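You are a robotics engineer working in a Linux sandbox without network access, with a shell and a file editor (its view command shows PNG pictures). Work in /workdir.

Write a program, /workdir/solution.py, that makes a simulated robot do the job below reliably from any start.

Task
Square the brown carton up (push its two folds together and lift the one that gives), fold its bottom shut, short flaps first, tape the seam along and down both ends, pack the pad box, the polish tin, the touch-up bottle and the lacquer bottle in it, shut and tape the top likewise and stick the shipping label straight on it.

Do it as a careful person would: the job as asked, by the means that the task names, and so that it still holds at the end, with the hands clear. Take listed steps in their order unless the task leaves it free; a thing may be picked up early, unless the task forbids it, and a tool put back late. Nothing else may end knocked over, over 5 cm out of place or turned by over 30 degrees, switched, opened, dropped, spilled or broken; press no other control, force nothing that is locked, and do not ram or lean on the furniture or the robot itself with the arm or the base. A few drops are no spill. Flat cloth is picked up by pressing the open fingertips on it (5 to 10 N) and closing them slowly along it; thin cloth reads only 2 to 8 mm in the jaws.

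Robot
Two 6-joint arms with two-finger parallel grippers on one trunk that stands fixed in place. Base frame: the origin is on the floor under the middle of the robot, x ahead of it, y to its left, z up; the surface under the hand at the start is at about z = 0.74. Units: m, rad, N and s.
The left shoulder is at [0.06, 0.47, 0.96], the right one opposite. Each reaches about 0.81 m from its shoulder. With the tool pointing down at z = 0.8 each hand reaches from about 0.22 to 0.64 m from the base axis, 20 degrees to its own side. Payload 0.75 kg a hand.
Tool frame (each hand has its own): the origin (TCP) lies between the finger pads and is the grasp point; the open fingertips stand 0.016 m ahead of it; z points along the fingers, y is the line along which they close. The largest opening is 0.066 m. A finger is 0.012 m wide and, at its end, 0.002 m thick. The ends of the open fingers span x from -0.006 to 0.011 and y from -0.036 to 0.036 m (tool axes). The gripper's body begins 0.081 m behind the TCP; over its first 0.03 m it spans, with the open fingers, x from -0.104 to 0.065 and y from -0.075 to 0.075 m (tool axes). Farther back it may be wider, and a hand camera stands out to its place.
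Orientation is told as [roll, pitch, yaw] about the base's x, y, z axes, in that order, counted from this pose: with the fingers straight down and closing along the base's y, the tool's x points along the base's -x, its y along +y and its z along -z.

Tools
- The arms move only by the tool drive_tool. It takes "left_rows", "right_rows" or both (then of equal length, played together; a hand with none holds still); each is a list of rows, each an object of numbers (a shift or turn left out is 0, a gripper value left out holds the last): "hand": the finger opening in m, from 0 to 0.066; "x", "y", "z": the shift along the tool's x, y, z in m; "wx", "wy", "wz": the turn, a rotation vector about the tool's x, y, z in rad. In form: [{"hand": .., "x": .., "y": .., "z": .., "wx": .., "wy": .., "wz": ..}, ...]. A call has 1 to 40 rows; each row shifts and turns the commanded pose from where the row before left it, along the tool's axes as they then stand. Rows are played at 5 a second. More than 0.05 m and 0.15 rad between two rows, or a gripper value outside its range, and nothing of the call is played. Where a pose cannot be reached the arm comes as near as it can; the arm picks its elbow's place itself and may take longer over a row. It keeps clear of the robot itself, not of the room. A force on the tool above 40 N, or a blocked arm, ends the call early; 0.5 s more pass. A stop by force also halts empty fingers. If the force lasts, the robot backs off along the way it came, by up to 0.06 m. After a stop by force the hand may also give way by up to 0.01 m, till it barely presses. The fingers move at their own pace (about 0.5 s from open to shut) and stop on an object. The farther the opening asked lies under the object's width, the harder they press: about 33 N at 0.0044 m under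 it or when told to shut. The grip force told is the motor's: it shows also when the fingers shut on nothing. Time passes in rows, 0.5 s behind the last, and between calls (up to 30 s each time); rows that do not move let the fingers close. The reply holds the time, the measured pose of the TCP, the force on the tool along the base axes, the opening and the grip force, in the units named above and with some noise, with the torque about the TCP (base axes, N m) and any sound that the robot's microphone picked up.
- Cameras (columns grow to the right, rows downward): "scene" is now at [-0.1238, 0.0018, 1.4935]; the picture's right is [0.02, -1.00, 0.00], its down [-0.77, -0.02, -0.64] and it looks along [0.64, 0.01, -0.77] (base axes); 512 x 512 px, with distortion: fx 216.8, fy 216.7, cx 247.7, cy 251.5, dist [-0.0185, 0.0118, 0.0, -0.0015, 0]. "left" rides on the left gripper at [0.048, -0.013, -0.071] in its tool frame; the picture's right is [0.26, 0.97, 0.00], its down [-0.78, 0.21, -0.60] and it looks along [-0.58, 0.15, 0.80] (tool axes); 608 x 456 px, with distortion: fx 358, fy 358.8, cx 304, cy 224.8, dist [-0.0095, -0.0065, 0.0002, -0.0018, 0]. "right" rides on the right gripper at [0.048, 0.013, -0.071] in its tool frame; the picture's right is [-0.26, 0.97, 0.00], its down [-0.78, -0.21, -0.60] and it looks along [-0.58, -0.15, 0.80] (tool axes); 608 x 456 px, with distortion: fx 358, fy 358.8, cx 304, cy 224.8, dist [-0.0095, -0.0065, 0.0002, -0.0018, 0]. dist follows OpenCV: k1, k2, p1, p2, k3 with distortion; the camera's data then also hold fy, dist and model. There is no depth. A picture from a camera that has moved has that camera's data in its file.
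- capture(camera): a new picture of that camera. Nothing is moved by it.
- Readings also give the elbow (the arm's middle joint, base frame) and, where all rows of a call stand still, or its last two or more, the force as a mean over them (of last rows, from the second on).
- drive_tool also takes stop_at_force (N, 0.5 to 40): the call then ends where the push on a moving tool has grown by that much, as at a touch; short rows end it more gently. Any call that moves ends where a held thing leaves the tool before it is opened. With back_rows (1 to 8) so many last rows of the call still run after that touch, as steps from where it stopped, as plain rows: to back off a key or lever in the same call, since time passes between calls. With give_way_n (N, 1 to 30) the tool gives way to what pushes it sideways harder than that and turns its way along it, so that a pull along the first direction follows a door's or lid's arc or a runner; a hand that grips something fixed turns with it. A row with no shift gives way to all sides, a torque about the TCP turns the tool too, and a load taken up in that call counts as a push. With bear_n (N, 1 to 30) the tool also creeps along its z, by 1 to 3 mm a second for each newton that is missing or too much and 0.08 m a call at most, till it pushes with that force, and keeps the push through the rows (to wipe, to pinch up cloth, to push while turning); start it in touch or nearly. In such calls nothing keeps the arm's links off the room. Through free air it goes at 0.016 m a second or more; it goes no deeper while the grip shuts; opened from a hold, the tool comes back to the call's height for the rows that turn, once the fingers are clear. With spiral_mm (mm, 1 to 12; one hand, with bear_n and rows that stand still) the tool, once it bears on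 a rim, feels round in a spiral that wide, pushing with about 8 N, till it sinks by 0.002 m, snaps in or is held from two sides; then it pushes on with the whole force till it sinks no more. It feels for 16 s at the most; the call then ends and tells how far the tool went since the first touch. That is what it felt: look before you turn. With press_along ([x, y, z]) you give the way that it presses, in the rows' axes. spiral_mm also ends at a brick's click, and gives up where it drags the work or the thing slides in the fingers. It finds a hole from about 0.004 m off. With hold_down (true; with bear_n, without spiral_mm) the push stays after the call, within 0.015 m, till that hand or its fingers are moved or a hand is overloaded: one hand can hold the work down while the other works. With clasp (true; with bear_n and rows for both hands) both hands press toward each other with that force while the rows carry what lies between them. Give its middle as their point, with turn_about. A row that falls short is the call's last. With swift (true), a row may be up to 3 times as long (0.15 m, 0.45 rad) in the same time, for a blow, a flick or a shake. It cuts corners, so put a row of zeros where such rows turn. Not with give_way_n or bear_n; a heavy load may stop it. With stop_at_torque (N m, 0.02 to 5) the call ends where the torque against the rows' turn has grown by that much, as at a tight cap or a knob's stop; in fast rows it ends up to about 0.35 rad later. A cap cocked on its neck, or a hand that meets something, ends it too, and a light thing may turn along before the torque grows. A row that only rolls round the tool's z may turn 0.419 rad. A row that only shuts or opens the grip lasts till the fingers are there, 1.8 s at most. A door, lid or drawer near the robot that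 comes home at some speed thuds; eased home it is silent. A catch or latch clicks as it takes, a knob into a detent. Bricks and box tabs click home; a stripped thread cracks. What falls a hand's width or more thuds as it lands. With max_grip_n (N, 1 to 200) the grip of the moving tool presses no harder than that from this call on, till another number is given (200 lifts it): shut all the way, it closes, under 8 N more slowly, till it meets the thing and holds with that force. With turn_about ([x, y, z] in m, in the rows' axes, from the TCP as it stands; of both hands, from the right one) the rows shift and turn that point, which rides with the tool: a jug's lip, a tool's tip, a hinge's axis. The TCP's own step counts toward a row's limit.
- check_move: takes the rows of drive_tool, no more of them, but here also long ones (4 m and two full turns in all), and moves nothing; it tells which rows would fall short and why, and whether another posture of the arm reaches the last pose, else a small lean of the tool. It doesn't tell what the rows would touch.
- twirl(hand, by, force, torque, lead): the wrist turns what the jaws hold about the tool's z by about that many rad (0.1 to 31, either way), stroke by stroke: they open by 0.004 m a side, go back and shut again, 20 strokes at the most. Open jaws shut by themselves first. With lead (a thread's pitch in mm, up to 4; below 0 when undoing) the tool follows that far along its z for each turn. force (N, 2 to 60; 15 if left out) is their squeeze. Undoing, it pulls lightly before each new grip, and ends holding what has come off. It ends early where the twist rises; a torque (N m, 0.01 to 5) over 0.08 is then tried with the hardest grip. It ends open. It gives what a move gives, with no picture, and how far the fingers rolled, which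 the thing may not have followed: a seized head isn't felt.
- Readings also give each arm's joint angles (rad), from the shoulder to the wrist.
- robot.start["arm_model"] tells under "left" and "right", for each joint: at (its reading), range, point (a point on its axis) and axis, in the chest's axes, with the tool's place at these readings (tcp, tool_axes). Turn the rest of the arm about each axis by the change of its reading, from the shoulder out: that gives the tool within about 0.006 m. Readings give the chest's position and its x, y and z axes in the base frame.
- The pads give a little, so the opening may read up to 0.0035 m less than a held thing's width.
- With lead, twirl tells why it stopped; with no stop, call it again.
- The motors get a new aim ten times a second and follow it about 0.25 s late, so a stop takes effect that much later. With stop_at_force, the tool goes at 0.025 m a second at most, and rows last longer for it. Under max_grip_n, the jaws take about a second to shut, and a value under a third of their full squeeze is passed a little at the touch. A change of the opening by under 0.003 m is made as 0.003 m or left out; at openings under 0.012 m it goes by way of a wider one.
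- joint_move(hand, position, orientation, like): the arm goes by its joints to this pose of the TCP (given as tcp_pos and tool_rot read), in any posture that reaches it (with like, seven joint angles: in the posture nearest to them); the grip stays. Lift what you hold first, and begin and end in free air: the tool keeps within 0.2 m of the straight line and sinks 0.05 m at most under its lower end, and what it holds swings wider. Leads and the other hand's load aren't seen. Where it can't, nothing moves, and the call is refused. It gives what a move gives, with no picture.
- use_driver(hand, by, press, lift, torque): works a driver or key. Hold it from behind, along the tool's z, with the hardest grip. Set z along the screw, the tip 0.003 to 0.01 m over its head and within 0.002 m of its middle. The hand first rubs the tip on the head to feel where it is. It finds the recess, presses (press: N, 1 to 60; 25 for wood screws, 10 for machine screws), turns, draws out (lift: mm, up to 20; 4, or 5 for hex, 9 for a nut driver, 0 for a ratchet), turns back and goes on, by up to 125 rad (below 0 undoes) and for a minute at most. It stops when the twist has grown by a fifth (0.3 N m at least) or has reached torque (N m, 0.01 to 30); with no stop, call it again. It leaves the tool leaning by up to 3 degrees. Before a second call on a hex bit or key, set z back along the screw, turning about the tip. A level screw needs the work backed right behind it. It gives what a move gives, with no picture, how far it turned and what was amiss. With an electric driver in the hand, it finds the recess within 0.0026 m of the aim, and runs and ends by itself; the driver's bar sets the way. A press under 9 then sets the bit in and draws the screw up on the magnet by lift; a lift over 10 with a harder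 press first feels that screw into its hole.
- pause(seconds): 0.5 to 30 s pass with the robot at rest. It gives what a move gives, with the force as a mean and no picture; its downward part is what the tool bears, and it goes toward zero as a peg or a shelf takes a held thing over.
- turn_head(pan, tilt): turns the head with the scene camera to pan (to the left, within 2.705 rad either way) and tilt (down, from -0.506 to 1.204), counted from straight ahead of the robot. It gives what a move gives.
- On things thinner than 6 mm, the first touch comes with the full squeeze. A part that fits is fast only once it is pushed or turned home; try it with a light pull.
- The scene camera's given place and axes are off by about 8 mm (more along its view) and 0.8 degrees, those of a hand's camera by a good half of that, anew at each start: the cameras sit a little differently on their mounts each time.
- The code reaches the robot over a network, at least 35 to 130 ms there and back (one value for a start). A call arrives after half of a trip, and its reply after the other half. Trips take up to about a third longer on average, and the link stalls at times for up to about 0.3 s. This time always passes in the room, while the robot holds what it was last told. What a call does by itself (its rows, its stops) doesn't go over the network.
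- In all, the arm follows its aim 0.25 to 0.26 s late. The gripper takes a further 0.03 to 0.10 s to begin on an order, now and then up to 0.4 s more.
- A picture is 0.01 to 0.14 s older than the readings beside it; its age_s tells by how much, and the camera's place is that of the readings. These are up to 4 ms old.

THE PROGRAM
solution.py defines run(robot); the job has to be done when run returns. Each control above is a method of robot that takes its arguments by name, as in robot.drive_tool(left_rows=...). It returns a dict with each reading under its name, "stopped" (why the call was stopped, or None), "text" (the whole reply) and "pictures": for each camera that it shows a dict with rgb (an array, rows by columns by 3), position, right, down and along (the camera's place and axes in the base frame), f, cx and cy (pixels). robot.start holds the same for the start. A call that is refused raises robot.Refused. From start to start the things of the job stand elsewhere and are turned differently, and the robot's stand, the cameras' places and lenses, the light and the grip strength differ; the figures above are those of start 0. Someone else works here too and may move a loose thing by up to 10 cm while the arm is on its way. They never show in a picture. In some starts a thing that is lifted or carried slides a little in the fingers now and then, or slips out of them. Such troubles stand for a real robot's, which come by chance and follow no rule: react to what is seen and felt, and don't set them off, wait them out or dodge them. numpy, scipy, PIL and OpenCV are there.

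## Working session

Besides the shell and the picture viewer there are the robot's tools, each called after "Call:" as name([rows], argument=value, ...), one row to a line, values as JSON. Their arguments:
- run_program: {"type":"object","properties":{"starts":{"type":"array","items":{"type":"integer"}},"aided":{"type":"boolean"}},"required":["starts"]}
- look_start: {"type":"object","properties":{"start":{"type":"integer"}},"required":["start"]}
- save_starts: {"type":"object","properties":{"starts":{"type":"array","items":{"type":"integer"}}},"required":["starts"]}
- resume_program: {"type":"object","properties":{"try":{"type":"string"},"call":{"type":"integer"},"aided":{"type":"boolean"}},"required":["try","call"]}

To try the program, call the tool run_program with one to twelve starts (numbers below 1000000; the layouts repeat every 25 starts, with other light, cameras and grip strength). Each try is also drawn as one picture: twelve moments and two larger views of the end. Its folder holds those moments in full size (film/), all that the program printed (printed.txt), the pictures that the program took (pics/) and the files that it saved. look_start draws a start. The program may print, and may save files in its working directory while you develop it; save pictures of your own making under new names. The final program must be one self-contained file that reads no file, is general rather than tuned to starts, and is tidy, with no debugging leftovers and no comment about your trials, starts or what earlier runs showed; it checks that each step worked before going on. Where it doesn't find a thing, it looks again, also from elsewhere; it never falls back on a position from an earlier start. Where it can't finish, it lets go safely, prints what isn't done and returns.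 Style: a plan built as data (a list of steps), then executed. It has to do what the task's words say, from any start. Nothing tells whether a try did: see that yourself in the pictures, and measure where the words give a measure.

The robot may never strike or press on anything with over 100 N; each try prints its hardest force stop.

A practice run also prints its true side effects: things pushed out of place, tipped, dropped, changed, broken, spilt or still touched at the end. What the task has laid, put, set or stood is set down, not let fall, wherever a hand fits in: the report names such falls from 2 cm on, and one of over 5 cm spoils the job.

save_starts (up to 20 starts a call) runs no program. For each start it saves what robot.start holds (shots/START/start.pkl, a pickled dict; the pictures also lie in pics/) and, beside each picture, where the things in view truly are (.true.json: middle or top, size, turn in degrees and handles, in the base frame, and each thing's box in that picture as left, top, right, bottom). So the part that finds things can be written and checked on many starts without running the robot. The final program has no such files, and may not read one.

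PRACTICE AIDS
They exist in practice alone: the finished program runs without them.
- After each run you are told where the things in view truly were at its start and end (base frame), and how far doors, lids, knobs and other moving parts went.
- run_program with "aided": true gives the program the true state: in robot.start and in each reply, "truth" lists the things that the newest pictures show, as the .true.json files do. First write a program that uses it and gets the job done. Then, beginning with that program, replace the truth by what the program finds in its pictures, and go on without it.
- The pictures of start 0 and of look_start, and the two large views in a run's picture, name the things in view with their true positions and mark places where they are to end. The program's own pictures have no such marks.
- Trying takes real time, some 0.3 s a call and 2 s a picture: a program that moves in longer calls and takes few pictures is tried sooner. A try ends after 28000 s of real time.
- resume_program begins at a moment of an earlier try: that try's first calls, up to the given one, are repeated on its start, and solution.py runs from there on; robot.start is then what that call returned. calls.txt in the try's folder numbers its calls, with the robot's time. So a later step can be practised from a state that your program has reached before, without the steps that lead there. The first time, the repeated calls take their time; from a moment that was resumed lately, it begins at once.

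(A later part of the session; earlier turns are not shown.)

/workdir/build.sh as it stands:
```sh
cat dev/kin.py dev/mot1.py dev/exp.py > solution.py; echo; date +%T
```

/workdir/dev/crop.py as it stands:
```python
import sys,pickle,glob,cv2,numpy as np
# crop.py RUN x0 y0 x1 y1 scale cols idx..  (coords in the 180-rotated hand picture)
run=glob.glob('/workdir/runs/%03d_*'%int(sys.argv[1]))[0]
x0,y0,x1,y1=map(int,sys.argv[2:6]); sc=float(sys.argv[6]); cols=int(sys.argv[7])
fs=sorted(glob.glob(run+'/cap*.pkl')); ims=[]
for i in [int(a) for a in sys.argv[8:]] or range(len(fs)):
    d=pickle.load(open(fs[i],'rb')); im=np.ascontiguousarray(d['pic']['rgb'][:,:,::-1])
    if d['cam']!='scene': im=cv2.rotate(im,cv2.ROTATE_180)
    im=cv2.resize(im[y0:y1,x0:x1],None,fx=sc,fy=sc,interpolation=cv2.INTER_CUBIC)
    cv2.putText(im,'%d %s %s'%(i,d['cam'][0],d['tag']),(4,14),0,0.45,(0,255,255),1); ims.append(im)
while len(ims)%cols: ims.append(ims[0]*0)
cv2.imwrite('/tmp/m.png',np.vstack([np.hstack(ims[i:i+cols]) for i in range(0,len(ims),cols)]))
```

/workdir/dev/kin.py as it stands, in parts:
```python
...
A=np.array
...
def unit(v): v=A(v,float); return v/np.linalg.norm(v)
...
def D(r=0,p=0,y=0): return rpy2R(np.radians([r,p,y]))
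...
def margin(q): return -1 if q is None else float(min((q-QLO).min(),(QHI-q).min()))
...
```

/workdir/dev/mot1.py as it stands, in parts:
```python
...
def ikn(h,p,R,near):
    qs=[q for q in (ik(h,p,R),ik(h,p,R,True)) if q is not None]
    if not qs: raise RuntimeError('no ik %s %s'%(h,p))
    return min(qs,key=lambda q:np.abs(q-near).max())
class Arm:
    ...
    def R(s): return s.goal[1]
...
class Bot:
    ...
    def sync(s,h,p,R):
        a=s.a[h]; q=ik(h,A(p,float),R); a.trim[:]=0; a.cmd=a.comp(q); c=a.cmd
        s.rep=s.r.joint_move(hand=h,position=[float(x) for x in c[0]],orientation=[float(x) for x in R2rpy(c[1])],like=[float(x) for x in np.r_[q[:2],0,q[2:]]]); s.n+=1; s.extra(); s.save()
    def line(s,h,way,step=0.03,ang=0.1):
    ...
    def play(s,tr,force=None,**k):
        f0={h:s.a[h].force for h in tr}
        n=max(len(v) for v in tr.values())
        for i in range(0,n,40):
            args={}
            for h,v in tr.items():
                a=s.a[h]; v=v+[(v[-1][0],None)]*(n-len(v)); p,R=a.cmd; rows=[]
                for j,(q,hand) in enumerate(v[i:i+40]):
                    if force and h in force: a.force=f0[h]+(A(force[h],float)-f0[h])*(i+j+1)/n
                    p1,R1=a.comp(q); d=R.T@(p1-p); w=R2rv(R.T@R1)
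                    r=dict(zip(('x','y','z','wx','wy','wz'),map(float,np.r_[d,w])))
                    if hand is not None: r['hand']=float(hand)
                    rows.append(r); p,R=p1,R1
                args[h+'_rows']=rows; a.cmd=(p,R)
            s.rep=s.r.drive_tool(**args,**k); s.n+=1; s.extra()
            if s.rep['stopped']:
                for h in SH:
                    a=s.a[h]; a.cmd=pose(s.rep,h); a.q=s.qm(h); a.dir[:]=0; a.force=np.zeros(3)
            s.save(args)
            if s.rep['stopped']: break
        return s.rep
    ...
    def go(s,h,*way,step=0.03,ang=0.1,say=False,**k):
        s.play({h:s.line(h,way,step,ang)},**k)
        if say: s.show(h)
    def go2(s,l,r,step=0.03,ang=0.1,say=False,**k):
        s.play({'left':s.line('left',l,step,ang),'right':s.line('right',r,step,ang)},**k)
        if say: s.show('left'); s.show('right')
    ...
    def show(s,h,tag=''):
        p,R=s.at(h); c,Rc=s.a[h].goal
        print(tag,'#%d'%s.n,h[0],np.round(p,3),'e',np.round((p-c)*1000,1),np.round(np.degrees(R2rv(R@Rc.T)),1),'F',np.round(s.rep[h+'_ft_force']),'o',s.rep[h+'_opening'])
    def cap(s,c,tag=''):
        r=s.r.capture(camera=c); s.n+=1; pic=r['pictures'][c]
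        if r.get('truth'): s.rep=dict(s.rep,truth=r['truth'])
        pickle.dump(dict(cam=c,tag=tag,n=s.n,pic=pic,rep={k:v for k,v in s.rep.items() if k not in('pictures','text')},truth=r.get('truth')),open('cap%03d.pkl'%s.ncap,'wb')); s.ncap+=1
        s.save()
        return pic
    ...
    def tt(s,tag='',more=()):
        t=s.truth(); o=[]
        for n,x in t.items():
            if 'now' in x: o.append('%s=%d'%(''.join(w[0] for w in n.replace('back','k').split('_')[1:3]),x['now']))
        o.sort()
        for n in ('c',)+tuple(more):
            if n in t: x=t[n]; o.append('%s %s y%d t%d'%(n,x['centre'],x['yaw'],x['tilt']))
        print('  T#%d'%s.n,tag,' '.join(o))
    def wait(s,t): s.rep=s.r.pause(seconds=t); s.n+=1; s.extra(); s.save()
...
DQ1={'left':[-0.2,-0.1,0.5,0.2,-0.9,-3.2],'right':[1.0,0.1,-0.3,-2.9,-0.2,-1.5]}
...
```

Call:
resume_program(try="019_start1", call=48, aided=true)

```text
start 1: the program ran to its end; ended at 102 s after 19 calls; force stops 0; side effects: parcel back is still touched; parcel back bottom is still touched; parcel gun is still touched; picture: runs/021_start1/film.png
truly, at the start (base frame, m): brown carton middle [0.363, 0.145, 0.742], turned -90.0 degrees; pad box middle [0.604, 0.056, 0.754], turned 46.0 degrees; brown carton inside top [0.318, 0.145, 0.813], turned -90.0 degrees; polish tin middle [0.437, -0.235, 0.753], turned 12.0 degrees; touch-up bottle middle [0.598, -0.302, 0.777], turned -30.0 degrees; lacquer bottle middle [0.612, -0.198, 0.777], turned -174.0 degrees; shipping label middle [0.576, 0.24, 0.815], turned -90.0 degrees; brown carton back wall middle [0.363, 0.005, 0.751], turned to 178.0 degrees (shut 90.0, open 0.0); brown carton back bottom flap middle [0.277, 0.005, 0.751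], turned to 0.0 degrees (shut 90.0, open 0.0); brown carton left bottom flap middle [0.28, 0.175, 0.748], turned to 0.0 degrees (shut 90.0, open 0.0); brown carton back top flap middle [0.449, 0.005, 0.751], turned to 0.0 degrees (shut 90.0, open 0.0); brown carton left wall middle [0.363, 0.175, 0.748], turned to 2.0 degrees (shut 90.0, open 0.0); brown carton front bottom flap middle [0.277, 0.145, 0.742], turned to 0.0 degrees (shut 90.0, open 0.0); brown carton left top flap middle [0.445, 0.175, 0.748], turned to 0.0 degrees (shut 90.0, open 0.0); brown carton front top flap middle [0.449, 0.145, 0.742], turned to 0.0 degrees (shut 90.0, open 0.0); red tape gun middle [0.406, 0.384, 0.769], turned 2.0 degrees
truly, at the end (base frame, m): pad box middle [0.604, 0.056, 0.754], turned 46.0 degrees; brown carton inside top [0.321, 0.148, 0.814], turned -90.0 degrees; polish tin middle [0.437, -0.235, 0.753], turned 12.0 degrees; touch-up bottle middle [0.598, -0.302, 0.777], turned -30.0 degrees; lacquer bottle middle [0.612, -0.198, 0.777], turned -174.0 degrees; shipping label middle [0.576, 0.24, 0.815], turned -90.0 degrees; brown carton back bottom flap middle [0.278, 0.009, 0.75], turned to 0.6 degrees (shut 90.0, open 0.0); brown carton back wall middle [0.364, 0.008, 0.75], turned to 178.0 degrees (shut 90.0, open 0.0); red tape gun middle [0.402, 0.174, 0.934], turned 4.0 degrees; brown carton front bottom flap middle [0.279, 0.149, 0.742], turned to 0.0 degrees (shut 90.0, open 0.0); brown carton left bottom flap middle [0.283, 0.179, 0.748], turned to 0.0 degrees (shut 90.0, open 0.0); brown carton left wall middle [0.366, 0.178, 0.748], turned to 2.0 degrees (shut 90.0, open 0.0); brown carton back top flap middle [0.451, 0.007, 0.75], turned to 0.4 degrees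 (shut 90.0, open 0.0); brown carton front top flap middle [0.452, 0.147, 0.742], turned to -0.0 degrees (shut 90.0, open 0.0); brown carton left top flap middle [0.448, 0.177, 0.748], turned to 0.4 degrees (shut 90.0, open 0.0); label feeder middle [0.614, 0.24, 0.777], turned -90.0 degrees
truly, parts that move: brown carton back wall turns from 90 (shut) to 0 (open) degrees: 178 at the start, 178 to 178 on the way, 178 at the end; brown carton back bottom flap turns from 90 (shut) to 0 (open) degrees: 0 at the start, 0 to 0.6 on the way, 0.6 at the end; brown carton left bottom flap turns from 90 (shut) to 0 (open) degrees: 0 at the start, 0 to 0 on the way, 0 at the end; brown carton back top flap turns from 90 (shut) to 0 (open) degrees: 0 at the start, 0 to 0.4 on the way, 0.4 at the end; brown carton left wall turns from 90 (shut) to 0 (open) degrees: 2 at the start, 2 to 2 on the way, 2 at the end; brown carton front bottom flap turns from 90 (shut) to 0 (open) degrees: 0 at the start, 0 to 0 on the way, 0 at the end; brown carton left top flap turns from 90 (shut) to 0 (open) degrees: 0 at the start, 0 to 0.4 on the way, 0.4 at the end; brown carton front top flap turns from 90 (shut) to 0 (open) degrees: 0 at the start, 0 to 0 on the way, -0 at the end
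wall roller [0.3791 0.1763 0.7632]  #56 l [0.429 0.173 0.946] e [ 3.8  1.1 -1.2] [ 0.2 -0.1  0.4] F [-1.  0.  4.] o 0.0216
flap roller [0.4404 0.1789 0.7629]  #58 l [0.491 0.173 0.945] e [ 1.1  1.4 -1.8] [0.8 0.2 0. ] F [-14.   4.   1.] o 0.0216
110 roller [0.4406 0.1762 0.761 ]  #60 l [0.35  0.173 0.928] e [ 3.8  0.6 -1.7] [-0.1  1.1  0.5] F [ 9. -4. -5.] o 0.0216
   > 62 left hand out of reach, approached as far as the arm can: row 3 (row 3: joint 6 at its end (1 is at the shoulder); short by 0.012 m and 0.035 rad)
128 roller [0.441  0.1852 0.753 ]  #62 l [0.325 0.176 0.903] e [25.4  3.9 10.7] [-0.   9.9  2.9] F [ 8. -4.  2.] o 0.0218
128+ roller [0.4533 0.1845 0.7532]  #64 l [0.336 0.175 0.902] e [21.   3.4  9.6] [0.5 9.3 2.2] F [-8.  3.  1.] o 0.0218
up roller [0.468  0.1784 0.7955]  #66 l [0.425 0.173 0.98 ] e [33.5  1.3  4.9] [0.5 6.4 0.7] F [-11.   4.  -4.] o 0.0218
```

```bash
cd /workdir; python dev/crop.py 21 60 30 420 230 1.3 3
```

```text
(no output)
```

View /tmp/m.png

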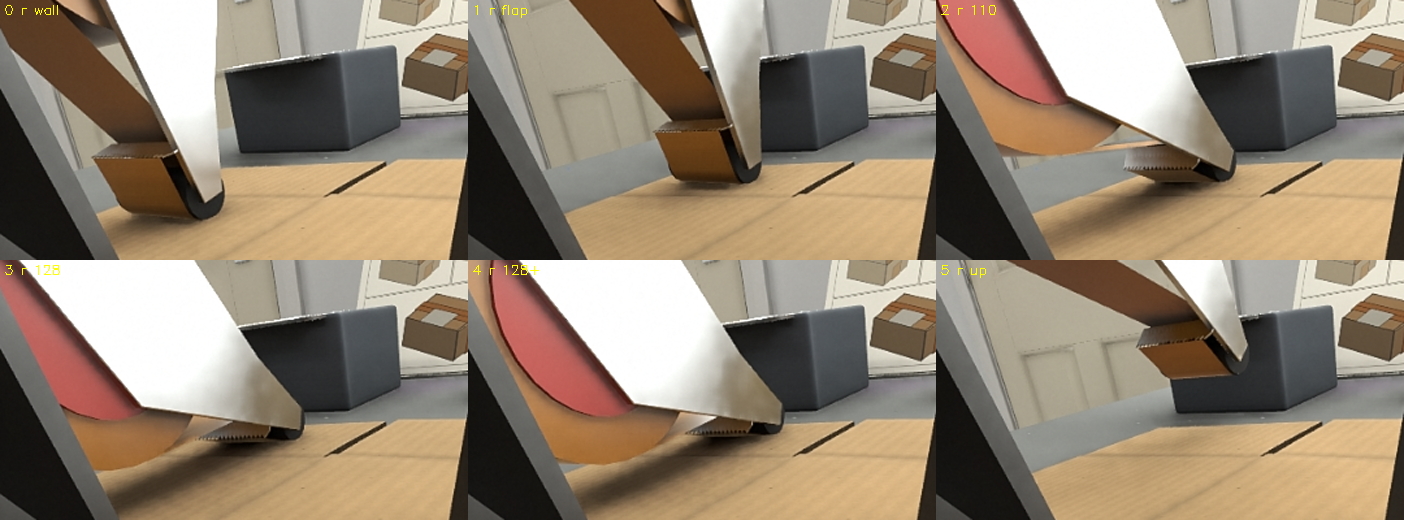

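```bash
cd /workdir
cat > dev/lay.py <<'E'
import json,glob,numpy as np,cv2
def lay(s):
    o={}
    for c in ('left','right','scene'):
        d=json.load(open('/workdir/shots/%d/pics/000_%s.true.json'%(s,c)))
        for v in d.values():
            if isinstance(v,list):
                for x in v: o[x['name']]=x
    return o
if __name__=='__main__':
    ims=[]
    for s in range(25):
        o=lay(s); im=np.full((210,345,3),255,np.uint8)
        P=lambda x,y:(int((0.65-y)*300),int((0.85-x)*300))
        def box(c,yaw,x0,x1,y0,y1,col):
            a=np.radians(yaw); R=np.array([[np.cos(a),-np.sin(a)],[np.sin(a),np.cos(a)]])
            cv2.fillPoly(im,[np.array([P(*(c[:2]+R@p)) for p in ([x0,y0],[x1,y0],[x1,y1],[x0,y1])])],col)
        for x in np.arange(.2,.81,.1): cv2.line(im,P(x,.65),P(x,-.5),(230,230,230))
        for y in np.arange(-.5,.61,.1): cv2.line(im,P(.15,y),P(.85,y),(230,230,230) if abs(y)>.01 else (150,150,150))
        for n,x in o.items():
            if 'size' not in x or 'centre' not in x: continue
            c=np.array(x['centre']); a,b=x['size'][0]/2,x['size'][1]/2
            if n=='brown carton': box(c,x['yaw'],-.1,.24,-.121,.121,(120,180,220))
            elif n=='red tape gun': box(c,x['yaw'],-.153,-.02,-.029,-.009,(0,0,255)); box(c,x['yaw'],-.02,.09,-.05,.062,(0,140,255)); box(c,x['yaw'],.09,.153,-.062,-.025,(0,140,255))
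            else: box(c,x['yaw'],-a,a,-b,b,{'pad box':(0,220,220),'polish tin':(160,160,0),'touch-up bottle':(0,0,200),'lacquer bottle':(200,0,200),'shipping label':(0,200,0)}.get(n,(60,60,60)))
        cv2.putText(im,str(s),(3,14),0,.5,0); cv2.rectangle(im,(0,0),(344,209),0); ims.append(im)
    cv2.imwrite('/tmp/m.png',np.vstack([np.hstack(ims[i:i+5]) for i in range(0,25,5)]))
E
python dev/lay.py
```

```text
(no output)
```

View /tmp/m.png

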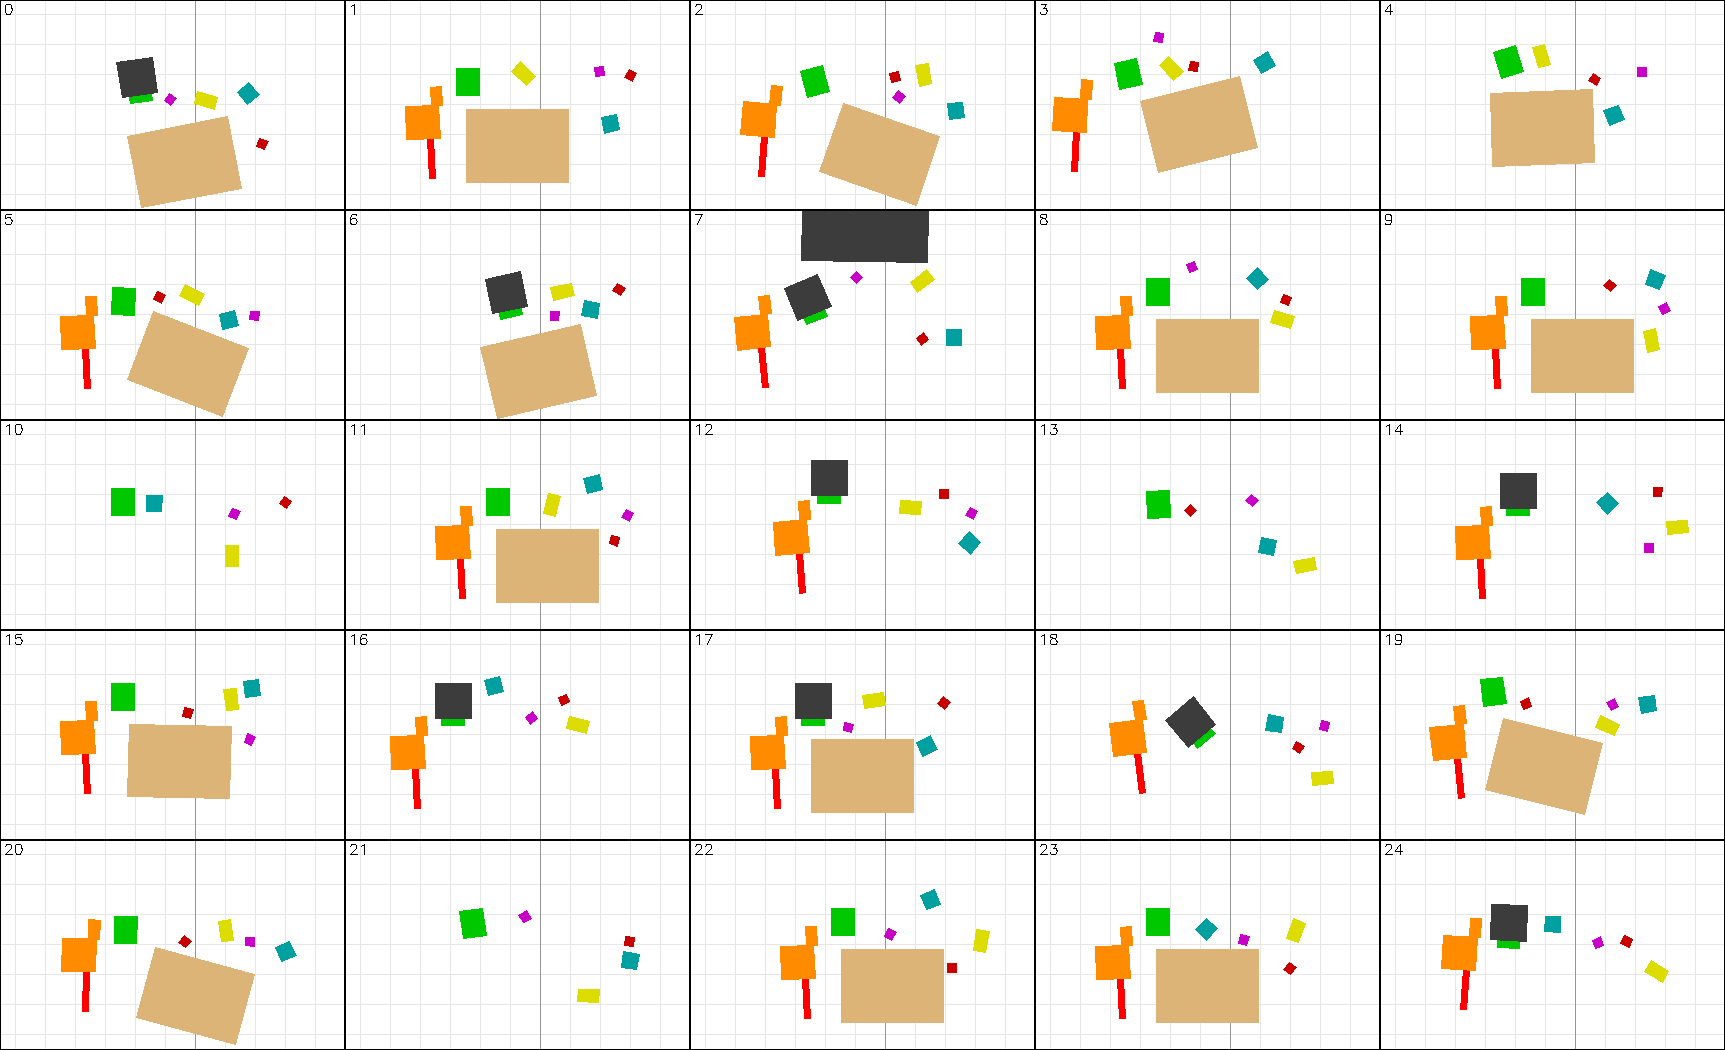

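```bash
cd /workdir; sed -n '/^def run/,$p' runs/012_start1/solution.py; cat runs/012_start1/printed.txt; python - <<'E'
import sys; sys.path.insert(0,'dev')
from lay import lay
import numpy as np
for s in (0,2,3,4,5,6): 
    o=lay(s); print(s,[ (n,x['centre']) for n,x in o.items() if 'carton' not in n and 'size' in x and not any(k in n for k in ('bottle','tin','pad','label','gun'))])
E
```

```text
def run(robot):
    b=Bot(robot,DQ1)
    b.sync('left',[0.33,0.3,0.95],D(0,0,-45)); b.sync('right',[0.33,-0.2,0.95],D(0,0,45))
    b.cap('scene')
    RL=D(0,-20,-90); RR=D(0,-25,90); X=0.363
    b.go2([([X,0.258,0.85],RL),([X,0.258,0.78],RL)],[([X,-0.12,0.85],RR),([X,-0.12,0.78],RR)])
    b.go2([([X,0.258,0.7555],RL)],[([X,-0.12,0.761],RR)],step=0.006)
    b.go('right',([X,-0.101,0.761],RR),step=0.004,say=True);b.tt()
    b.cap('right'); b.cap('left'); b.cap('scene')
    for f in (5,10,15):
        b.push(left=[0,-f,0],right=[0,f,0]); b.show('left'); b.show('right'); b.tt(f)
    def arc(f,r=0.14):
        f=np.radians(f); return A([X,0.047-r*np.cos(f)-0.008,0.761+(r-0.012)*np.sin(f)])
    for f0,f1 in[(0,3),(3,8),(8,15)]:
        b.go('right',*[(arc(f),RR) for f in np.linspace(f0,f1,6)[1:]],step=0.01,say=True); b.tt(f1)
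    b.cap('right'); b.cap('left')
 #6 r [ 0.364 -0.102  0.762] e [ 1.1 -1.5  0.8] [ 0.  -0.1  0. ] F [-9. -8.  4.] o 0.066
  T#6  fb=0 ft=0 kb=0 kt=0 kw=178 lb=0 lt=0 lw=2 c [0.362, 0.147, 0.742] y-90 t0
 #10 l [0.362 0.259 0.757] e [-0.8  0.6  1.5] [0.  0.2 0.2] F [-6. 10. 11.] o 0.066
 #10 r [ 0.361 -0.1    0.761] e [-1.6  1.5  0.4] [-0.   0.2 -0.1] F [ -7. -11.   5.] o 0.066
  T#10 5 ft=0 kb=0 kw=178 lb=0 lt=0 lw=2 rb=0 rt=0 rw=2 c [0.362, 0.15, 0.742] y-90 t0
 #11 l [0.362 0.259 0.757] e [-0.7  0.6  1.5] [-0.1  0.2  0.3] F [-5. 14. 12.] o 0.066
 #11 r [ 0.361 -0.099  0.761] e [-2.3  1.8  0.2] [-0.1  0.4 -0.2] F [ -8. -17.   4.] o 0.066
  T#11 10 ft=0 kb=0 kw=178 lb=0 lt=0 lw=2 rb=0 rt=0 rw=2 c [0.362, 0.151, 0.742] y-90 t0
 #12 l [0.362 0.259 0.757] e [-0.6  0.6  1.5] [-0.1  0.3  0.3] F [-10.  21.  13.] o 0.066
 #12 r [ 0.362 -0.099  0.761] e [-1.4  2.   0.4] [ 0.1  0.3 -0.2] F [ -2. -16.   5.] o 0.066
  T#12 15 ft=0 kb=0 kw=178 lb=0 lt=0 lw=2 rb=0 rt=0 rw=2 c [0.362, 0.151, 0.742] y-90 t0
 #13 r [ 0.361 -0.099  0.766] e [-1.8  2.1 -1.5] [ 0.1  0.3 -0.3] F [  7.  -8. -10.] o 0.066
  T#13 3 ft=0 kb=0 kw=176 lb=0 lt=0 lw=3 rb=0 rt=0 rw=3 c [0.362, 0.151, 0.742] y-90 t0
 #14 r [ 0.361 -0.097  0.779] e [-2.4  2.3 -0.1] [-0.1  0.3 -0.2] F [ -0. -12.  -9.] o 0.066
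  T#14 8 ft=0 kb=0 kw=171 lb=0 lt=0 lw=8 rb=0 rt=0 rw=8 c [0.362, 0.151, 0.742] y-90 t0
 #15 r [ 0.362 -0.094  0.795] e [-1.2  2.3  1. ] [-0.1 -0.  -0.4] F [ -0. -14.  -8.] o 0.066
  T#15 15 ft=0 kb=0 kw=164 lb=0 lt=0 lw=15 rb=0 rt=0 rw=15 c [0.362, 0.15, 0.742] y-90 t0
0 []
2 []
3 []
4 []
5 []
6 []
```

```bash
cd /workdir; python - <<'E'
s=open('dev/mot1.py').read()
s=s.replace("""for j,(q,hand) in enumerate(v[i:i+40]):
""","""for j,(q,hand,*ff) in enumerate(v[i:i+40]):
                    if ff: a.force=A(ff[0],float)
""")
s+='''
def rows(b,h,way):
    """way: list of (p,R,hand,force) one per row"""
    q=b.a[h].q; o=[]
    for p,R,hand,F in way:
        q=ikn(h,p,R,q); o.append((q,hand,F))
        if margin(q)<0: print('LIMIT',h,np.round(q,2))
    return o
'''
open('dev/mot1.py','w').write(s)
E
cat > dev/exp.py <<'E'
def run(robot):
    b=Bot(robot,DQ1)
    X=0.363; TIP=A([-0.004,0,0.016]); sB=-0.02; M=0.35
    def W(v): return A([X,v[0],v[1]])
    def V(v): return A([0,v[0],v[1]])
    RL=D(0,-45,-90); RR=D(0,-25,90)
    def geo(th,psi=0,dL=0.0,dR=0.004,rest=2,F=None):
        t,ps=np.radians([th,psi]); f=t-ps; B=A([sB,0.743]); Aa=B+0.2*A([np.cos(ps),np.sin(ps)]); w=A([-np.cos(f),np.sin(f)]); n=A([np.sin(f),np.cos(f)]); C=B+0.14*w
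        e=max(np.radians(65),f); r=C-0.003*n-dR*A([-np.cos(e),np.sin(e)])
        if dL: l=Aa+dL*w+0.003*n
        else: l=A([Aa[0]+0.003-0.009*np.cos(f)*min(1,1.0),0.7525])
        d=unit(l-r); lever=max((0.2*np.sin(t)*(0.14-dL-(dR if f>e-1e-6 else 0)))/np.linalg.norm(l-r),1e-3)
        if F is None: F=M*np.clip((th-rest)/42,0,1)/lever
        return (W(l)-RL@TIP,RL,None,-F*V(d)),(W(r)-RR@TIP,RR,None,F*V(d))
    def sweep(states,tag):
        b.play({'left':rows(b,'left',[s[0] for s in states]),'right':rows(b,'right',[s[1] for s in states])}); b.show('left'); b.show('right'); b.cap('scene',tag); b.tt(tag)
    b.sync('left',[0.33,0.3,0.95],D(0,0,-45)); b.sync('right',[0.33,-0.2,0.95],D(0,0,45))
    R1=D(0,-20,-90)
    b.go('left',([X,0.262,0.85],R1),([X,0.262,0.78],R1)); b.go('left',([X,0.262,0.758],R1),step=0.006); b.go('left',([X,0.192,0.758],R1),step=0.008)
    b.go('left',([X,0.205,0.765],R1)); b.cap('scene'); b.tt('shifted')
    l,r=geo(2); print(l[0],r[0])
    b.go2([(l[0]+[0,0.012,0.01],RL),(l[0]+[0,0.005,0],RL),l[:2]],[(r[0]+[0,-0.02,0.08],RR),(r[0]+[0,-0.02,0.02],RR)],step=0.025)
    b.go('right',(r[0]+[0,-0.02,0.003],RR),(r[0]+[0,0,0.003],RR),step=0.006)
    sweep([geo(3,F=f) for f in np.linspace(0,15,8)],'push')
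    sweep([geo(t,F=np.interp(t,[3,12,30,45,58],[15,14,6,5,4.5])) for t in np.r_[4,5,6,8,10,np.arange(13,59,3)]],'58')
    sweep([geo(t,rest=16) for t in np.arange(55,6,-3)],'rest1')
    r=geo(10,dR=0.02)[1]; b.go('right',(b.Rt.p+[0,-0.015,0],RR),(r[0]+[0,-0.012,0],RR),step=0.006,force=dict(right=[0,0,0]))
    sweep([geo(t,dR=0.02,rest=16) for t in np.arange(13,89,3)],'88')
    sweep([geo(t,dR=0.02,rest=46) for t in np.arange(85,35,-3)],'rest2')
E
sh build.sh
```

```text
06:38:02
```

Call:
run_program(starts=[1], aided=true)

```text
start 1: the program ran to its end; ended at 40 s after 20 calls; force stops 0; side effects: parcel left is still touched; picture: runs/022_start1/film.png
truly, at the start (base frame, m): brown carton middle [0.363, 0.145, 0.742], turned -90.0 degrees; pad box middle [0.604, 0.056, 0.754], turned 46.0 degrees; brown carton inside top [0.318, 0.145, 0.813], turned -90.0 degrees; polish tin middle [0.437, -0.235, 0.753], turned 12.0 degrees; touch-up bottle middle [0.598, -0.302, 0.777], turned -30.0 degrees; lacquer bottle middle [0.612, -0.198, 0.777], turned -174.0 degrees; shipping label middle [0.576, 0.24, 0.815], turned -90.0 degrees; brown carton back wall middle [0.363, 0.005, 0.751], turned to 178.0 degrees (shut 90.0, open 0.0); brown carton back bottom flap middle [0.277, 0.005, 0.751], turned to 0.0 degrees (shut 90.0, open 0.0); brown carton left bottom flap middle [0.28, 0.175, 0.748], turned to 0.0 degrees (shut 90.0, open 0.0); brown carton back top flap middle [0.449, 0.005, 0.751], turned to 0.0 degrees (shut 90.0, open 0.0); brown carton left wall middle [0.363, 0.175, 0.748], turned to 2.0 degrees (shut 90.0, open 0.0); brown carton front bottom flap middle [0.277, 0.145, 0.742], turned to 0.0 degrees (shut 90.0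, open 0.0); brown carton left top flap middle [0.445, 0.175, 0.748], turned to 0.0 degrees (shut 90.0, open 0.0); brown carton front top flap middle [0.449, 0.145, 0.742], turned to 0.0 degrees (shut 90.0, open 0.0); red tape gun middle [0.406, 0.384, 0.769], turned 2.0 degrees
truly, at the end (base frame, m): brown carton middle [0.37, 0.118, 0.742], turned -84.0 degrees; pad box middle [0.604, 0.056, 0.754], turned 46.0 degrees; brown carton inside top [0.326, 0.113, 0.813], turned -84.0 degrees; lacquer bottle middle [0.612, -0.198, 0.777], turned -174.0 degrees; shipping label middle [0.576, 0.24, 0.815], turned -90.0 degrees; brown carton left wall middle [0.367, 0.148, 0.748], turned to 2.0 degrees (shut 90.0, open 0.0); brown carton left bottom flap middle [0.285, 0.139, 0.748], turned to 0.0 degrees (shut 90.0, open 0.0); brown carton left top flap middle [0.449, 0.157, 0.748], turned to 0.0 degrees (shut 90.0, open 0.0); brown carton front bottom flap middle [0.284, 0.109, 0.742], turned to 0.0 degrees (shut 90.0, open 0.0); brown carton front top flap middle [0.456, 0.128, 0.742], turned to 0.0 degrees (shut 90.0, open 0.0); brown carton right wall middle [0.389, -0.051, 0.744], turned to 2.0 degrees (shut 90.0, open 0.0); brown carton right bottom flap middle [0.307, -0.06, 0.744], turned to -0.0 degrees (shut 90.0, open 0.0); brown carton back wall middle [0.386, -0.021, 0.751], turned to 178.0 degrees (shut 90.0, open 0.0); brown carton back bottom flap middle [0.3, -0.03, 0.751], turned to 0.0 degrees (shut 90.0, open 0.0); brown carton right top flap middle [0.471, -0.042, 0.744], turned to -0.0 degrees (shut 90.0, open 0.0); brown carton back top flap middle [0.472, -0.011, 0.751], turned to 0.0 degrees (shut 90.0, open 0.0)
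truly, parts that move: brown carton back wall turns from 90 (shut) to 0 (open) degrees: 178 at the start, 178 to 178 on the way, 178 at the end; brown carton back bottom flap turns from 90 (shut) to 0 (open) degrees: 0 at the start, 0 to 0 on the way, 0 at the end; brown carton left bottom flap turns from 90 (shut) to 0 (open) degrees: 0 at the start, 0 to 0 on the way, 0 at the end; brown carton back top flap turns from 90 (shut) to 0 (open) degrees: 0 at the start, 0 to 0 on the way, 0 at the end; brown carton left wall turns from 90 (shut) to 0 (open) degrees: 2 at the start, 2 to 2 on the way, 2 at the end; brown carton front bottom flap turns from 90 (shut) to 0 (open) degrees: 0 at the start, 0 to 0 on the way, 0 at the end; brown carton left top flap turns from 90 (shut) to 0 (open) degrees: 0 at the start, 0 to 0 on the way, 0 at the end; brown carton front top flap turns from 90 (shut) to 0 (open) degrees: 0 at the start, 0 to 0 on the way, 0 at the end
  T#7 shifted fb=0 ft=0 kb=0 kw=178 lb=0 lt=0 lw=2 c [0.364, 0.085, 0.742] y-90 t0
[0.363      0.18814762 0.76098528] [ 0.363      -0.16871606  0.75407298]
 #10 l [0.349 0.167 0.766] e [-14.2 -21.    4.9] [-1.3 -0.1 -3.1] F [-4.  3.  4.] o 0.066
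 #10 r [ 0.351 -0.149  0.761] e [-11.7  20.1   4.1] [ 0.7 -0.4  2.4] F [-7. -8.  5.] o 0.066
  T#11 push fb=0 ft=0 kb=0 kt=0 kw=178 lb=0 lt=0 lw=2 c [0.362, 0.104, 0.742] y-85 t0
 #12 l [0.357 0.178 0.765] e [ -5.9 -14.2   4.3] [-1.3  0.  -1.7] F [ 2. -4.  2.] o 0.066
 #12 r [ 0.356 -0.1    0.871] e [-7.   5.4  1.3] [ 0.7 -0.2  0.8] F [-4. -4. -4.] o 0.066
  T#13 58 fb=0 ft=0 kb=0 kt=0 kw=178 lb=0 lt=0 lw=2 c [0.365, 0.111, 0.742] y-84 t0
 #14 l [0.36  0.178 0.765] e [ -2.8 -10.1   4.2] [-0.9 -0.1 -0.8] F [-4.  0.  9.] o 0.066
 #14 r [ 0.363 -0.168  0.765] e [-0.2 -0.3 -0.8] [0. 0. 0.] F [-0.  0.  4.] o 0.066
  T#15 rest1 fb=0 ft=0 kb=0 kt=0 kw=178 lb=0 lt=0 lw=2 c [0.369, 0.112, 0.742] y-84 t0
 #17 l [0.359 0.185 0.765] e [ -3.8 -11.5   4.1] [-1.2  0.  -1.6] F [ 5. -6. -1.] o 0.066
 #17 r [ 0.358 -0.033  0.875] e [-5.1  4.1 -0.6] [ 0.2 -0.2  0.7] F [-10. -11.   0.] o 0.066
  T#18 88 fb=0 ft=0 kb=0 kt=0 kw=178 lb=0 lt=0 lw=2 c [0.368, 0.118, 0.742] y-84 t0
 #19 l [0.361 0.186 0.765] e [-1.8 -4.1  4.1] [-0.8 -0.1 -0.6] F [-6.  5. 12.] o 0.066
 #19 r [ 0.365 -0.136  0.821] e [ 2.1 -0.   1.6] [ 0.3 -0.3  0.1] F [1. 1. 5.] o 0.066
  T#20 rest2 fb=0 ft=0 kb=0 kt=0 kw=178 lb=0 lt=0 lw=2 c [0.37, 0.118, 0.742] y-84 t0
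```

```bash
cd /workdir; python - <<'E'
s=open('dev/exp.py').read()
s=s.replace("else: l=A([Aa[0]+0.003-0.009*np.cos(f)*min(1,1.0),0.7525])","else: l=A([Aa[0]-0.002,0.7465])")
s=s.replace("sB=-0.02","sB=-0.015")
s=s.replace("b.go2([(l[0]+[0,0.012,0.01],RL),(l[0]+[0,0.005,0],RL),l[:2]],","b.go2([(l[0]+[0,0.015,0.015],RL),(l[0]+[0,0.008,0.005],RL),(l[0]+[0,0.008,0.00],RL)],")
s=s.replace("    sweep([geo(3,F=f)","    b.show('left'); b.show('right'); b.cap('left'); b.cap('right')\n    sweep([geo(3,F=f)")
open('dev/exp.py','w').write(s)
E
sh build.sh
```

```text
06:39:25
```

Call:
run_program(starts=[1], aided=true)

```text
start 1: the program ran to its end; ended at 40 s after 22 calls; force stops 0; side effects: parcel left is still touched; parcel right is still touched; parcel right bottom is still touched; picture: runs/023_start1/film.png
truly, at the start (base frame, m): brown carton middle [0.363, 0.145, 0.742], turned -90.0 degrees; pad box middle [0.604, 0.056, 0.754], turned 46.0 degrees; brown carton inside top [0.318, 0.145, 0.813], turned -90.0 degrees; polish tin middle [0.437, -0.235, 0.753], turned 12.0 degrees; touch-up bottle middle [0.598, -0.302, 0.777], turned -30.0 degrees; lacquer bottle middle [0.612, -0.198, 0.777], turned -174.0 degrees; shipping label middle [0.576, 0.24, 0.815], turned -90.0 degrees; brown carton back wall middle [0.363, 0.005, 0.751], turned to 178.0 degrees (shut 90.0, open 0.0); brown carton back bottom flap middle [0.277, 0.005, 0.751], turned to 0.0 degrees (shut 90.0, open 0.0); brown carton left bottom flap middle [0.28, 0.175, 0.748], turned to 0.0 degrees (shut 90.0, open 0.0); brown carton back top flap middle [0.449, 0.005, 0.751], turned to 0.0 degrees (shut 90.0, open 0.0); brown carton left wall middle [0.363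, 0.175, 0.748], turned to 2.0 degrees (shut 90.0, open 0.0); brown carton front bottom flap middle [0.277, 0.145, 0.742], turned to 0.0 degrees (shut 90.0, open 0.0); brown carton left top flap middle [0.445, 0.175, 0.748], turned to 0.0 degrees (shut 90.0, open 0.0); brown carton front top flap middle [0.449, 0.145, 0.742], turned to 0.0 degrees (shut 90.0, open 0.0); red tape gun middle [0.406, 0.384, 0.769], turned 2.0 degrees
truly, at the end (base frame, m): brown carton middle [0.372, 0.08, 0.742], turned -88.0 degrees; pad box middle [0.604, 0.056, 0.754], turned 46.0 degrees; brown carton inside top [0.328, 0.079, 0.813], turned -88.0 degrees; polish tin middle [0.437, -0.235, 0.753], turned 12.0 degrees; touch-up bottle middle [0.598, -0.302, 0.777], turned -30.0 degrees; lacquer bottle middle [0.612, -0.198, 0.777], turned -174.0 degrees; shipping label middle [0.576, 0.24, 0.815], turned -90.0 degrees; brown carton right wall middle [0.377, -0.073, 0.789], turned to 42.1 degrees (shut 90.0, open 0.0); brown carton left wall middle [0.371, 0.13, 0.792], turned to 42.1 degrees (shut 90.0, open 0.0); brown carton right bottom flap middle [0.295, -0.075, 0.789], turned to 0.0 degrees (shut 90.0, open 0.0); brown carton left bottom flap middle [0.288, 0.127, 0.792], turned to 0.0 degrees (shut 90.0, open 0.0); brown carton back wall middle [0.376, -0.024, 0.839], turned to 137.9 degrees (shut 90.0, open 0.0); brown carton left top flap middle [0.453, 0.132, 0.792], turned to 0.0 degrees (shut 90.0, open 0.0); brown carton right top flap middle [0.459, -0.07, 0.789], turned to -0.0 degrees (shut 90.0, open 0.0); brown carton back bottom flap middle [0.289, -0.026, 0.839], turned to 0.0 degrees (shut 90.0, open 0.0); brown carton front bottom flap middle [0.286, 0.078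, 0.742], turned to 0.1 degrees (shut 90.0, open 0.0)
truly, parts that move: brown carton back wall turns from 90 (shut) to 0 (open) degrees: 178 at the start, 113.5 to 178 on the way, 137.9 at the end; brown carton back bottom flap turns from 90 (shut) to 0 (open) degrees: 0 at the start, 0 to 0 on the way, 0 at the end; brown carton left bottom flap turns from 90 (shut) to 0 (open) degrees: 0 at the start, 0 to 0 on the way, 0 at the end; brown carton back top flap turns from 90 (shut) to 0 (open) degrees: 0 at the start, 0 to 0 on the way, 0 at the end; brown carton left wall turns from 90 (shut) to 0 (open) degrees: 2 at the start, 2 to 66.5 on the way, 42.1 at the end; brown carton front bottom flap turns from 90 (shut) to 0 (open) degrees: 0 at the start, 0 to 0.1 on the way, 0.1 at the end; brown carton left top flap turns from 90 (shut) to 0 (open) degrees: 0 at the start, 0 to 0 on the way, 0 at the end; brown carton front top flap turns from 90 (shut) to 0 (open) degrees: 0 at the start, 0 to 0 on the way, 0 at the end
  T#7 shifted fb=0 ft=0 kb=0 kw=178 lb=0 lt=0 lw=2 c [0.364, 0.084, 0.742] y-90 t0
[0.363      0.19714214 0.75498528] [ 0.363      -0.16371606  0.75407298]
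 #9 l [0.364 0.207 0.757] e [1.3 2.1 1.9] [-0.   0.2  0.4] F [-10.  10.  16.] o 0.066
 #9 r [ 0.372 -0.176  0.76 ] e [  8.9 -12.7   2.8] [-0.   0.5 -3.1] F [-11. -15.  15.] o 0.0653
 #12 l [0.362 0.193 0.758] e [-0.5 -4.1  3.1] [-0.5 -0.5 -0.6] F [ 1. 16.  7.] o 0.066
 #12 r [ 0.371 -0.168  0.76 ] e [ 7.6 -4.1  3.8] [ 0.3 -0.7 -0.6] F [ -6. -26.  15.] o 0.066
  T#13 push fb=0 kt=0 kw=178 lb=0 lt=0 lw=2 rb=0 rt=0 rw=2 c [0.363, 0.082, 0.742] y-90 t0
 #14 l [0.368 0.2   0.758] e [5.2 2.9 2.7] [-0.5 -0.5  0.2] F [-9. 12. 11.] o 0.066
 #14 r [ 0.364 -0.102  0.875] e [ 0.9 -1.4  6. ] [ 0.6 -0.6 -0.2] F [ -6. -11.   2.] o 0.066
  T#15 58 fb=0 kb=0 kw=123 lb=0 lt=0 lw=56 rb=0 rt=0 rw=56 c [0.369, 0.086, 0.742] y-89 t0
 #16 l [0.369 0.196 0.758] e [ 5.7 -1.   3.1] [-0.6 -0.4  0.8] F [-1.  4.  8.] o 0.066
 #16 r [ 0.365 -0.165  0.766] e [ 2.2 -1.7 -0.3] [-0.2 -0.1 -0.2] F [ 4. -1.  5.] o 0.066
  T#17 rest1 fb=0 kb=0 kw=177 lb=0 lt=0 lw=3 rb=0 rt=0 rw=3 c [0.37, 0.085, 0.742] y-90 t0
 #19 l [0.366 0.195 0.757] e [ 3.4 -2.1  2.3] [-0.5  0.   0.4] F [-3.  4.  7.] o 0.066
 #19 r [ 0.361 -0.031  0.875] e [-1.9  1.7 -0.4] [ 0.   0.1 -0. ] F [ -9. -11.  -1.] o 0.066
  T#20 88 fb=0 ft=0 kb=0 kw=113 lb=0 lt=0 lw=66 rb=0 rt=0 rw=66 c [0.371, 0.082, 0.773] y-90 t18
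 #21 l [0.366 0.195 0.757] e [ 3.4 -2.4  2.2] [-0.4  0.2  0.5] F [-1.  2.  8.] o 0.066
 #21 r [ 0.366 -0.132  0.821] e [ 3.3 -1.4  1. ] [ 0.1 -0.3 -0.1] F [-0. -0.  4.] o 0.066
  T#22 rest2 fb=0 kb=0 kw=137 lb=0 lt=0 lw=42 rb=0 rt=0 rw=42 c [0.372, 0.08, 0.742] y-88 t0
```

```bash
cd /workdir; cat > dev/exp.py <<'E'
X=0.363; TIP=A([-0.004,0,0.016]); M=0.35
def W(v): return A([X,v[0],v[1]])
def V(v): return A([0,v[0],v[1]])
def geo(sB,th,psi=0,dL=0.0,dR=0.006,rest=2,F=None,out=0,eL=45,more=1.0):
    RL=D(0,eL-90,-90); e=np.interp(th,[5,40],[80,92]); RR=D(0,e-90,90); e=np.radians(e)
    t,ps=np.radians([th,psi]); f=t-ps; B=A([sB,0.743]); Aa=B+0.2*A([np.cos(ps),np.sin(ps)]); w=A([-np.cos(f),np.sin(f)]); n=A([np.sin(f),np.cos(f)]); C=B+0.14*w
    c=C-0.003*n; r=c-dR*A([-np.cos(e),np.sin(e)])-[out,0]
    l=Aa+dL*w+0.003*n if dL else A([Aa[0]-0.002,0.7475])
    d=unit(l-c); lever=max((0.2*np.sin(t)*(0.14-dL))/np.linalg.norm(l-c),1e-3)
    if F is None: F=(M/lever+more)*np.clip((th-rest)/42,0,1)
    return (W(l)-RL@TIP,RL,None,-F*V(d)),(W(r)-RR@TIP,RR,None,F*V(d))
def sweep(b,states,tag):
    b.play({'left':rows(b,'left',[s[0] for s in states]),'right':rows(b,'right',[s[1] for s in states])}); b.show('left'); b.show('right'); b.cap('scene',tag); b.tt(tag)
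def run(robot):
    b=Bot(robot,DQ1); sB=-0.015
    b.sync('left',[0.33,0.3,0.95],D(0,0,-45)); b.sync('right',[0.33,-0.2,0.95],D(0,0,45))
    R1=D(0,-20,-90)
    b.go('left',([X,0.262,0.85],R1),([X,0.262,0.78],R1)); b.go('left',([X,0.262,0.758],R1),step=0.006); b.go('left',([X,0.192,0.758],R1),step=0.008)
    b.go('left',([X,0.205,0.765],R1))
    l,r=geo(sB,2); RL=l[1]; RR=r[1]; r0=r[0].copy(); r0[2]=0.760
    b.go2([(l[0]+[0,0.015,0.015],RL),(l[0]+[0,0.008,0.005],RL),(l[0]+[0,0.008,0.00],RL)],[(r0+[0,-0.015,0.08],RR),(r0+[0,-0.015,0.02],RR)],step=0.025)
    b.go('right',(r0+[0,-0.015,0.0],RR),(r0,RR),step=0.006)
    sweep(b,[geo(sB,3.5,F=f) for f in np.linspace(0,15,8)],'push')
    sweep(b,[geo(sB,t,F=np.interp(t,[3,12,30,45,58,88],[15,14,8,7,6,4.5])) for t in np.r_[4,5,6,8,10,np.arange(13,89,3)]],'88')
    sweep(b,[geo(sB,t,rest=46,out=np.interp(t,[25,50],[0.02,0])) for t in np.arange(85,24,-3)],'rest')
    b.wait(5); b.tt()
E
sh build.sh
```

```text
06:41:17
```

Call:
run_program(starts=[1], aided=true)

```text
start 1: the program crashed; ended at 24 s after 13 calls; force stops 1, the hardest at 40 N; side effects: none; picture: runs/024_start1/film.png
truly, at the start (base frame, m): brown carton middle [0.363, 0.145, 0.742], turned -90.0 degrees; pad box middle [0.604, 0.056, 0.754], turned 46.0 degrees; brown carton inside top [0.318, 0.145, 0.813], turned -90.0 degrees; polish tin middle [0.437, -0.235, 0.753], turned 12.0 degrees; touch-up bottle middle [0.598, -0.302, 0.777], turned -30.0 degrees; lacquer bottle middle [0.612, -0.198, 0.777], turned -174.0 degrees; shipping label middle [0.576, 0.24, 0.815], turned -90.0 degrees; brown carton back wall middle [0.363, 0.005, 0.751], turned to 178.0 degrees (shut 90.0, open 0.0); brown carton back bottom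 flap middle [0.277, 0.005, 0.751], turned to 0.0 degrees (shut 90.0, open 0.0); brown carton left bottom flap middle [0.28, 0.175, 0.748], turned to 0.0 degrees (shut 90.0, open 0.0); brown carton back top flap middle [0.449, 0.005, 0.751], turned to 0.0 degrees (shut 90.0, open 0.0); brown carton left wall middle [0.363, 0.175, 0.748], turned to 2.0 degrees (shut 90.0, open 0.0); brown carton front bottom flap middle [0.277, 0.145, 0.742], turned to 0.0 degrees (shut 90.0, open 0.0); brown carton left top flap middle [0.445, 0.175, 0.748], turned to 0.0 degrees (shut 90.0, open 0.0); brown carton front top flap middle [0.449, 0.145, 0.742], turned to 0.0 degrees (shut 90.0, open 0.0); red tape gun middle [0.406, 0.384, 0.769], turned 2.0 degrees
truly, at the end (base frame, m): brown carton middle [0.378, 0.094, 0.742], turned -87.0 degrees; pad box middle [0.604, 0.056, 0.754], turned 46.0 degrees; brown carton inside top [0.334, 0.092, 0.813], turned -87.0 degrees; polish tin middle [0.437, -0.235, 0.753], turned 12.0 degrees; touch-up bottle middle [0.598, -0.302, 0.777], turned -30.0 degrees; lacquer bottle middle [0.612, -0.198, 0.777], turned -174.0 degrees; shipping label middle [0.576, 0.24, 0.815], turned -90.0 degrees; brown carton left wall middle [0.377, 0.125, 0.748], turned to 2.0 degrees (shut 90.0, open 0.0); brown carton left top flap middle [0.459, 0.129, 0.748], turned to 0.2 degrees (shut 90.0, open 0.0); brown carton left bottom flap middle [0.295, 0.12, 0.748], turned to 0.2 degrees (shut 90.0, open 0.0); brown carton right wall middle [0.387, -0.076, 0.744], turned to 2.0 degrees (shut 90.0, open 0.0); brown carton back wall middle [0.385, -0.045, 0.751], turned to 178.0 degrees (shut 90.0, open 0.0); brown carton front top flap middle [0.465,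 0.099, 0.742], turned to 0.1 degrees (shut 90.0, open 0.0); brown carton front bottom flap middle [0.292, 0.09, 0.742], turned to 0.0 degrees (shut 90.0, open 0.0); brown carton right bottom flap middle [0.305, -0.079, 0.744], turned to 0.1 degrees (shut 90.0, open 0.0); brown carton right top flap middle [0.469, -0.071, 0.744], turned to 0.1 degrees (shut 90.0, open 0.0)
truly, parts that move: brown carton back wall turns from 90 (shut) to 0 (open) degrees: 178 at the start, 178 to 178 on the way, 178 at the end; brown carton back bottom flap turns from 90 (shut) to 0 (open) degrees: 0 at the start, 0 to 0.3 on the way, 0.3 at the end; brown carton left bottom flap turns from 90 (shut) to 0 (open) degrees: 0 at the start, 0 to 0.2 on the way, 0.2 at the end; brown carton back top flap turns from 90 (shut) to 0 (open) degrees: 0 at the start, 0 to 0.3 on the way, 0.3 at the end; brown carton left wall turns from 90 (shut) to 0 (open) degrees: 2 at the start, 2 to 2 on the way, 2 at the end; brown carton front bottom flap turns from 90 (shut) to 0 (open) degrees: 0 at the start, -0.1 to 0 on the way, 0 at the end; brown carton left top flap turns from 90 (shut) to 0 (open) degrees: 0 at the start, 0 to 0.2 on the way, 0.2 at the end; brown carton front top flap turns from 90 (shut) to 0 (open) degrees: 0 at the start, 0 to 0.1 on the way, 0.1 at the end
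 #9 l [0.366 0.199 0.758] e [2.7 1.6 1.8] [-0.4 -0.   0.7] F [-6. 19.  9.] o 0.066
 #9 r [ 0.364 -0.16   0.759] e [1.2 0.5 1.2] [ 0.2 -0.2 -0. ] F [-10. -26.  12.] o 0.066
  T#10 push fb=0 ft=0 kb=0 kt=0 kw=178 lb=0 lt=0 lw=2 c [0.363, 0.086, 0.743] y-89 t1
   > 11 stopped in row 24 (right hand): the force on the tool passed its limit at 40 N (the readings are from after the stop); the commanded pose is now the measured one
 #11 l [0.376 0.21  0.757] e [0. 0. 0.] [0. 0. 0.] F [-1.  1. -0.] o 0.066
 #11 r [ 0.389 -0.127  0.867] e [0. 0. 0.] [0. 0. 0.] F [ 9. 10. -1.] o 0.066
  T#12 88 fb=0 ft=0 kb=0 kt=0 kw=178 lb=0 lt=0 lw=2 c [0.378, 0.094, 0.742] y-87 t0
Traceback (most recent call last):
  File "solution.py", line 212, in run
    sweep(b,[geo(sB,t,rest=46,out=np.interp(t,[25,50],[0.02,0])) for t in np.arange(85,24,-3)],'rest')
    ~~~~~^^^^^^^^^^^^^^^^^^^^^^^^^^^^^^^^^^^^^^^^^^^^^^^^^^^^^^^^^^^^^^^^^^^^^^^^^^^^^^^^^^^^^^^^^^^^^
  File "solution.py", line 200, in sweep
    b.play({'left':rows(b,'left',[s[0] for s in states]),'right':rows(b,'right',[s[1] for s in states])}); b.show('left'); b.show('right'); b.cap('scene',tag); b.tt(tag)
    ~~~~~~^^^^^^^^^^^^^^^^^^^^^^^^^^^^^^^^^^^^^^^^^^^^^^^^^^^^^^^^^^^^^^^^^^^^^^^^^^^^^^^^^^^^^^^^^^^^^^^
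  File "solution.py", line 109, in play
    s.rep=s.r.drive_tool(**args,**k); s.n+=1; s.extra()
          ~~~~~~~~~~~~~~^^^^^^^^^^^^
Refused: row 1 steps farther than a row can; nothing moved
```

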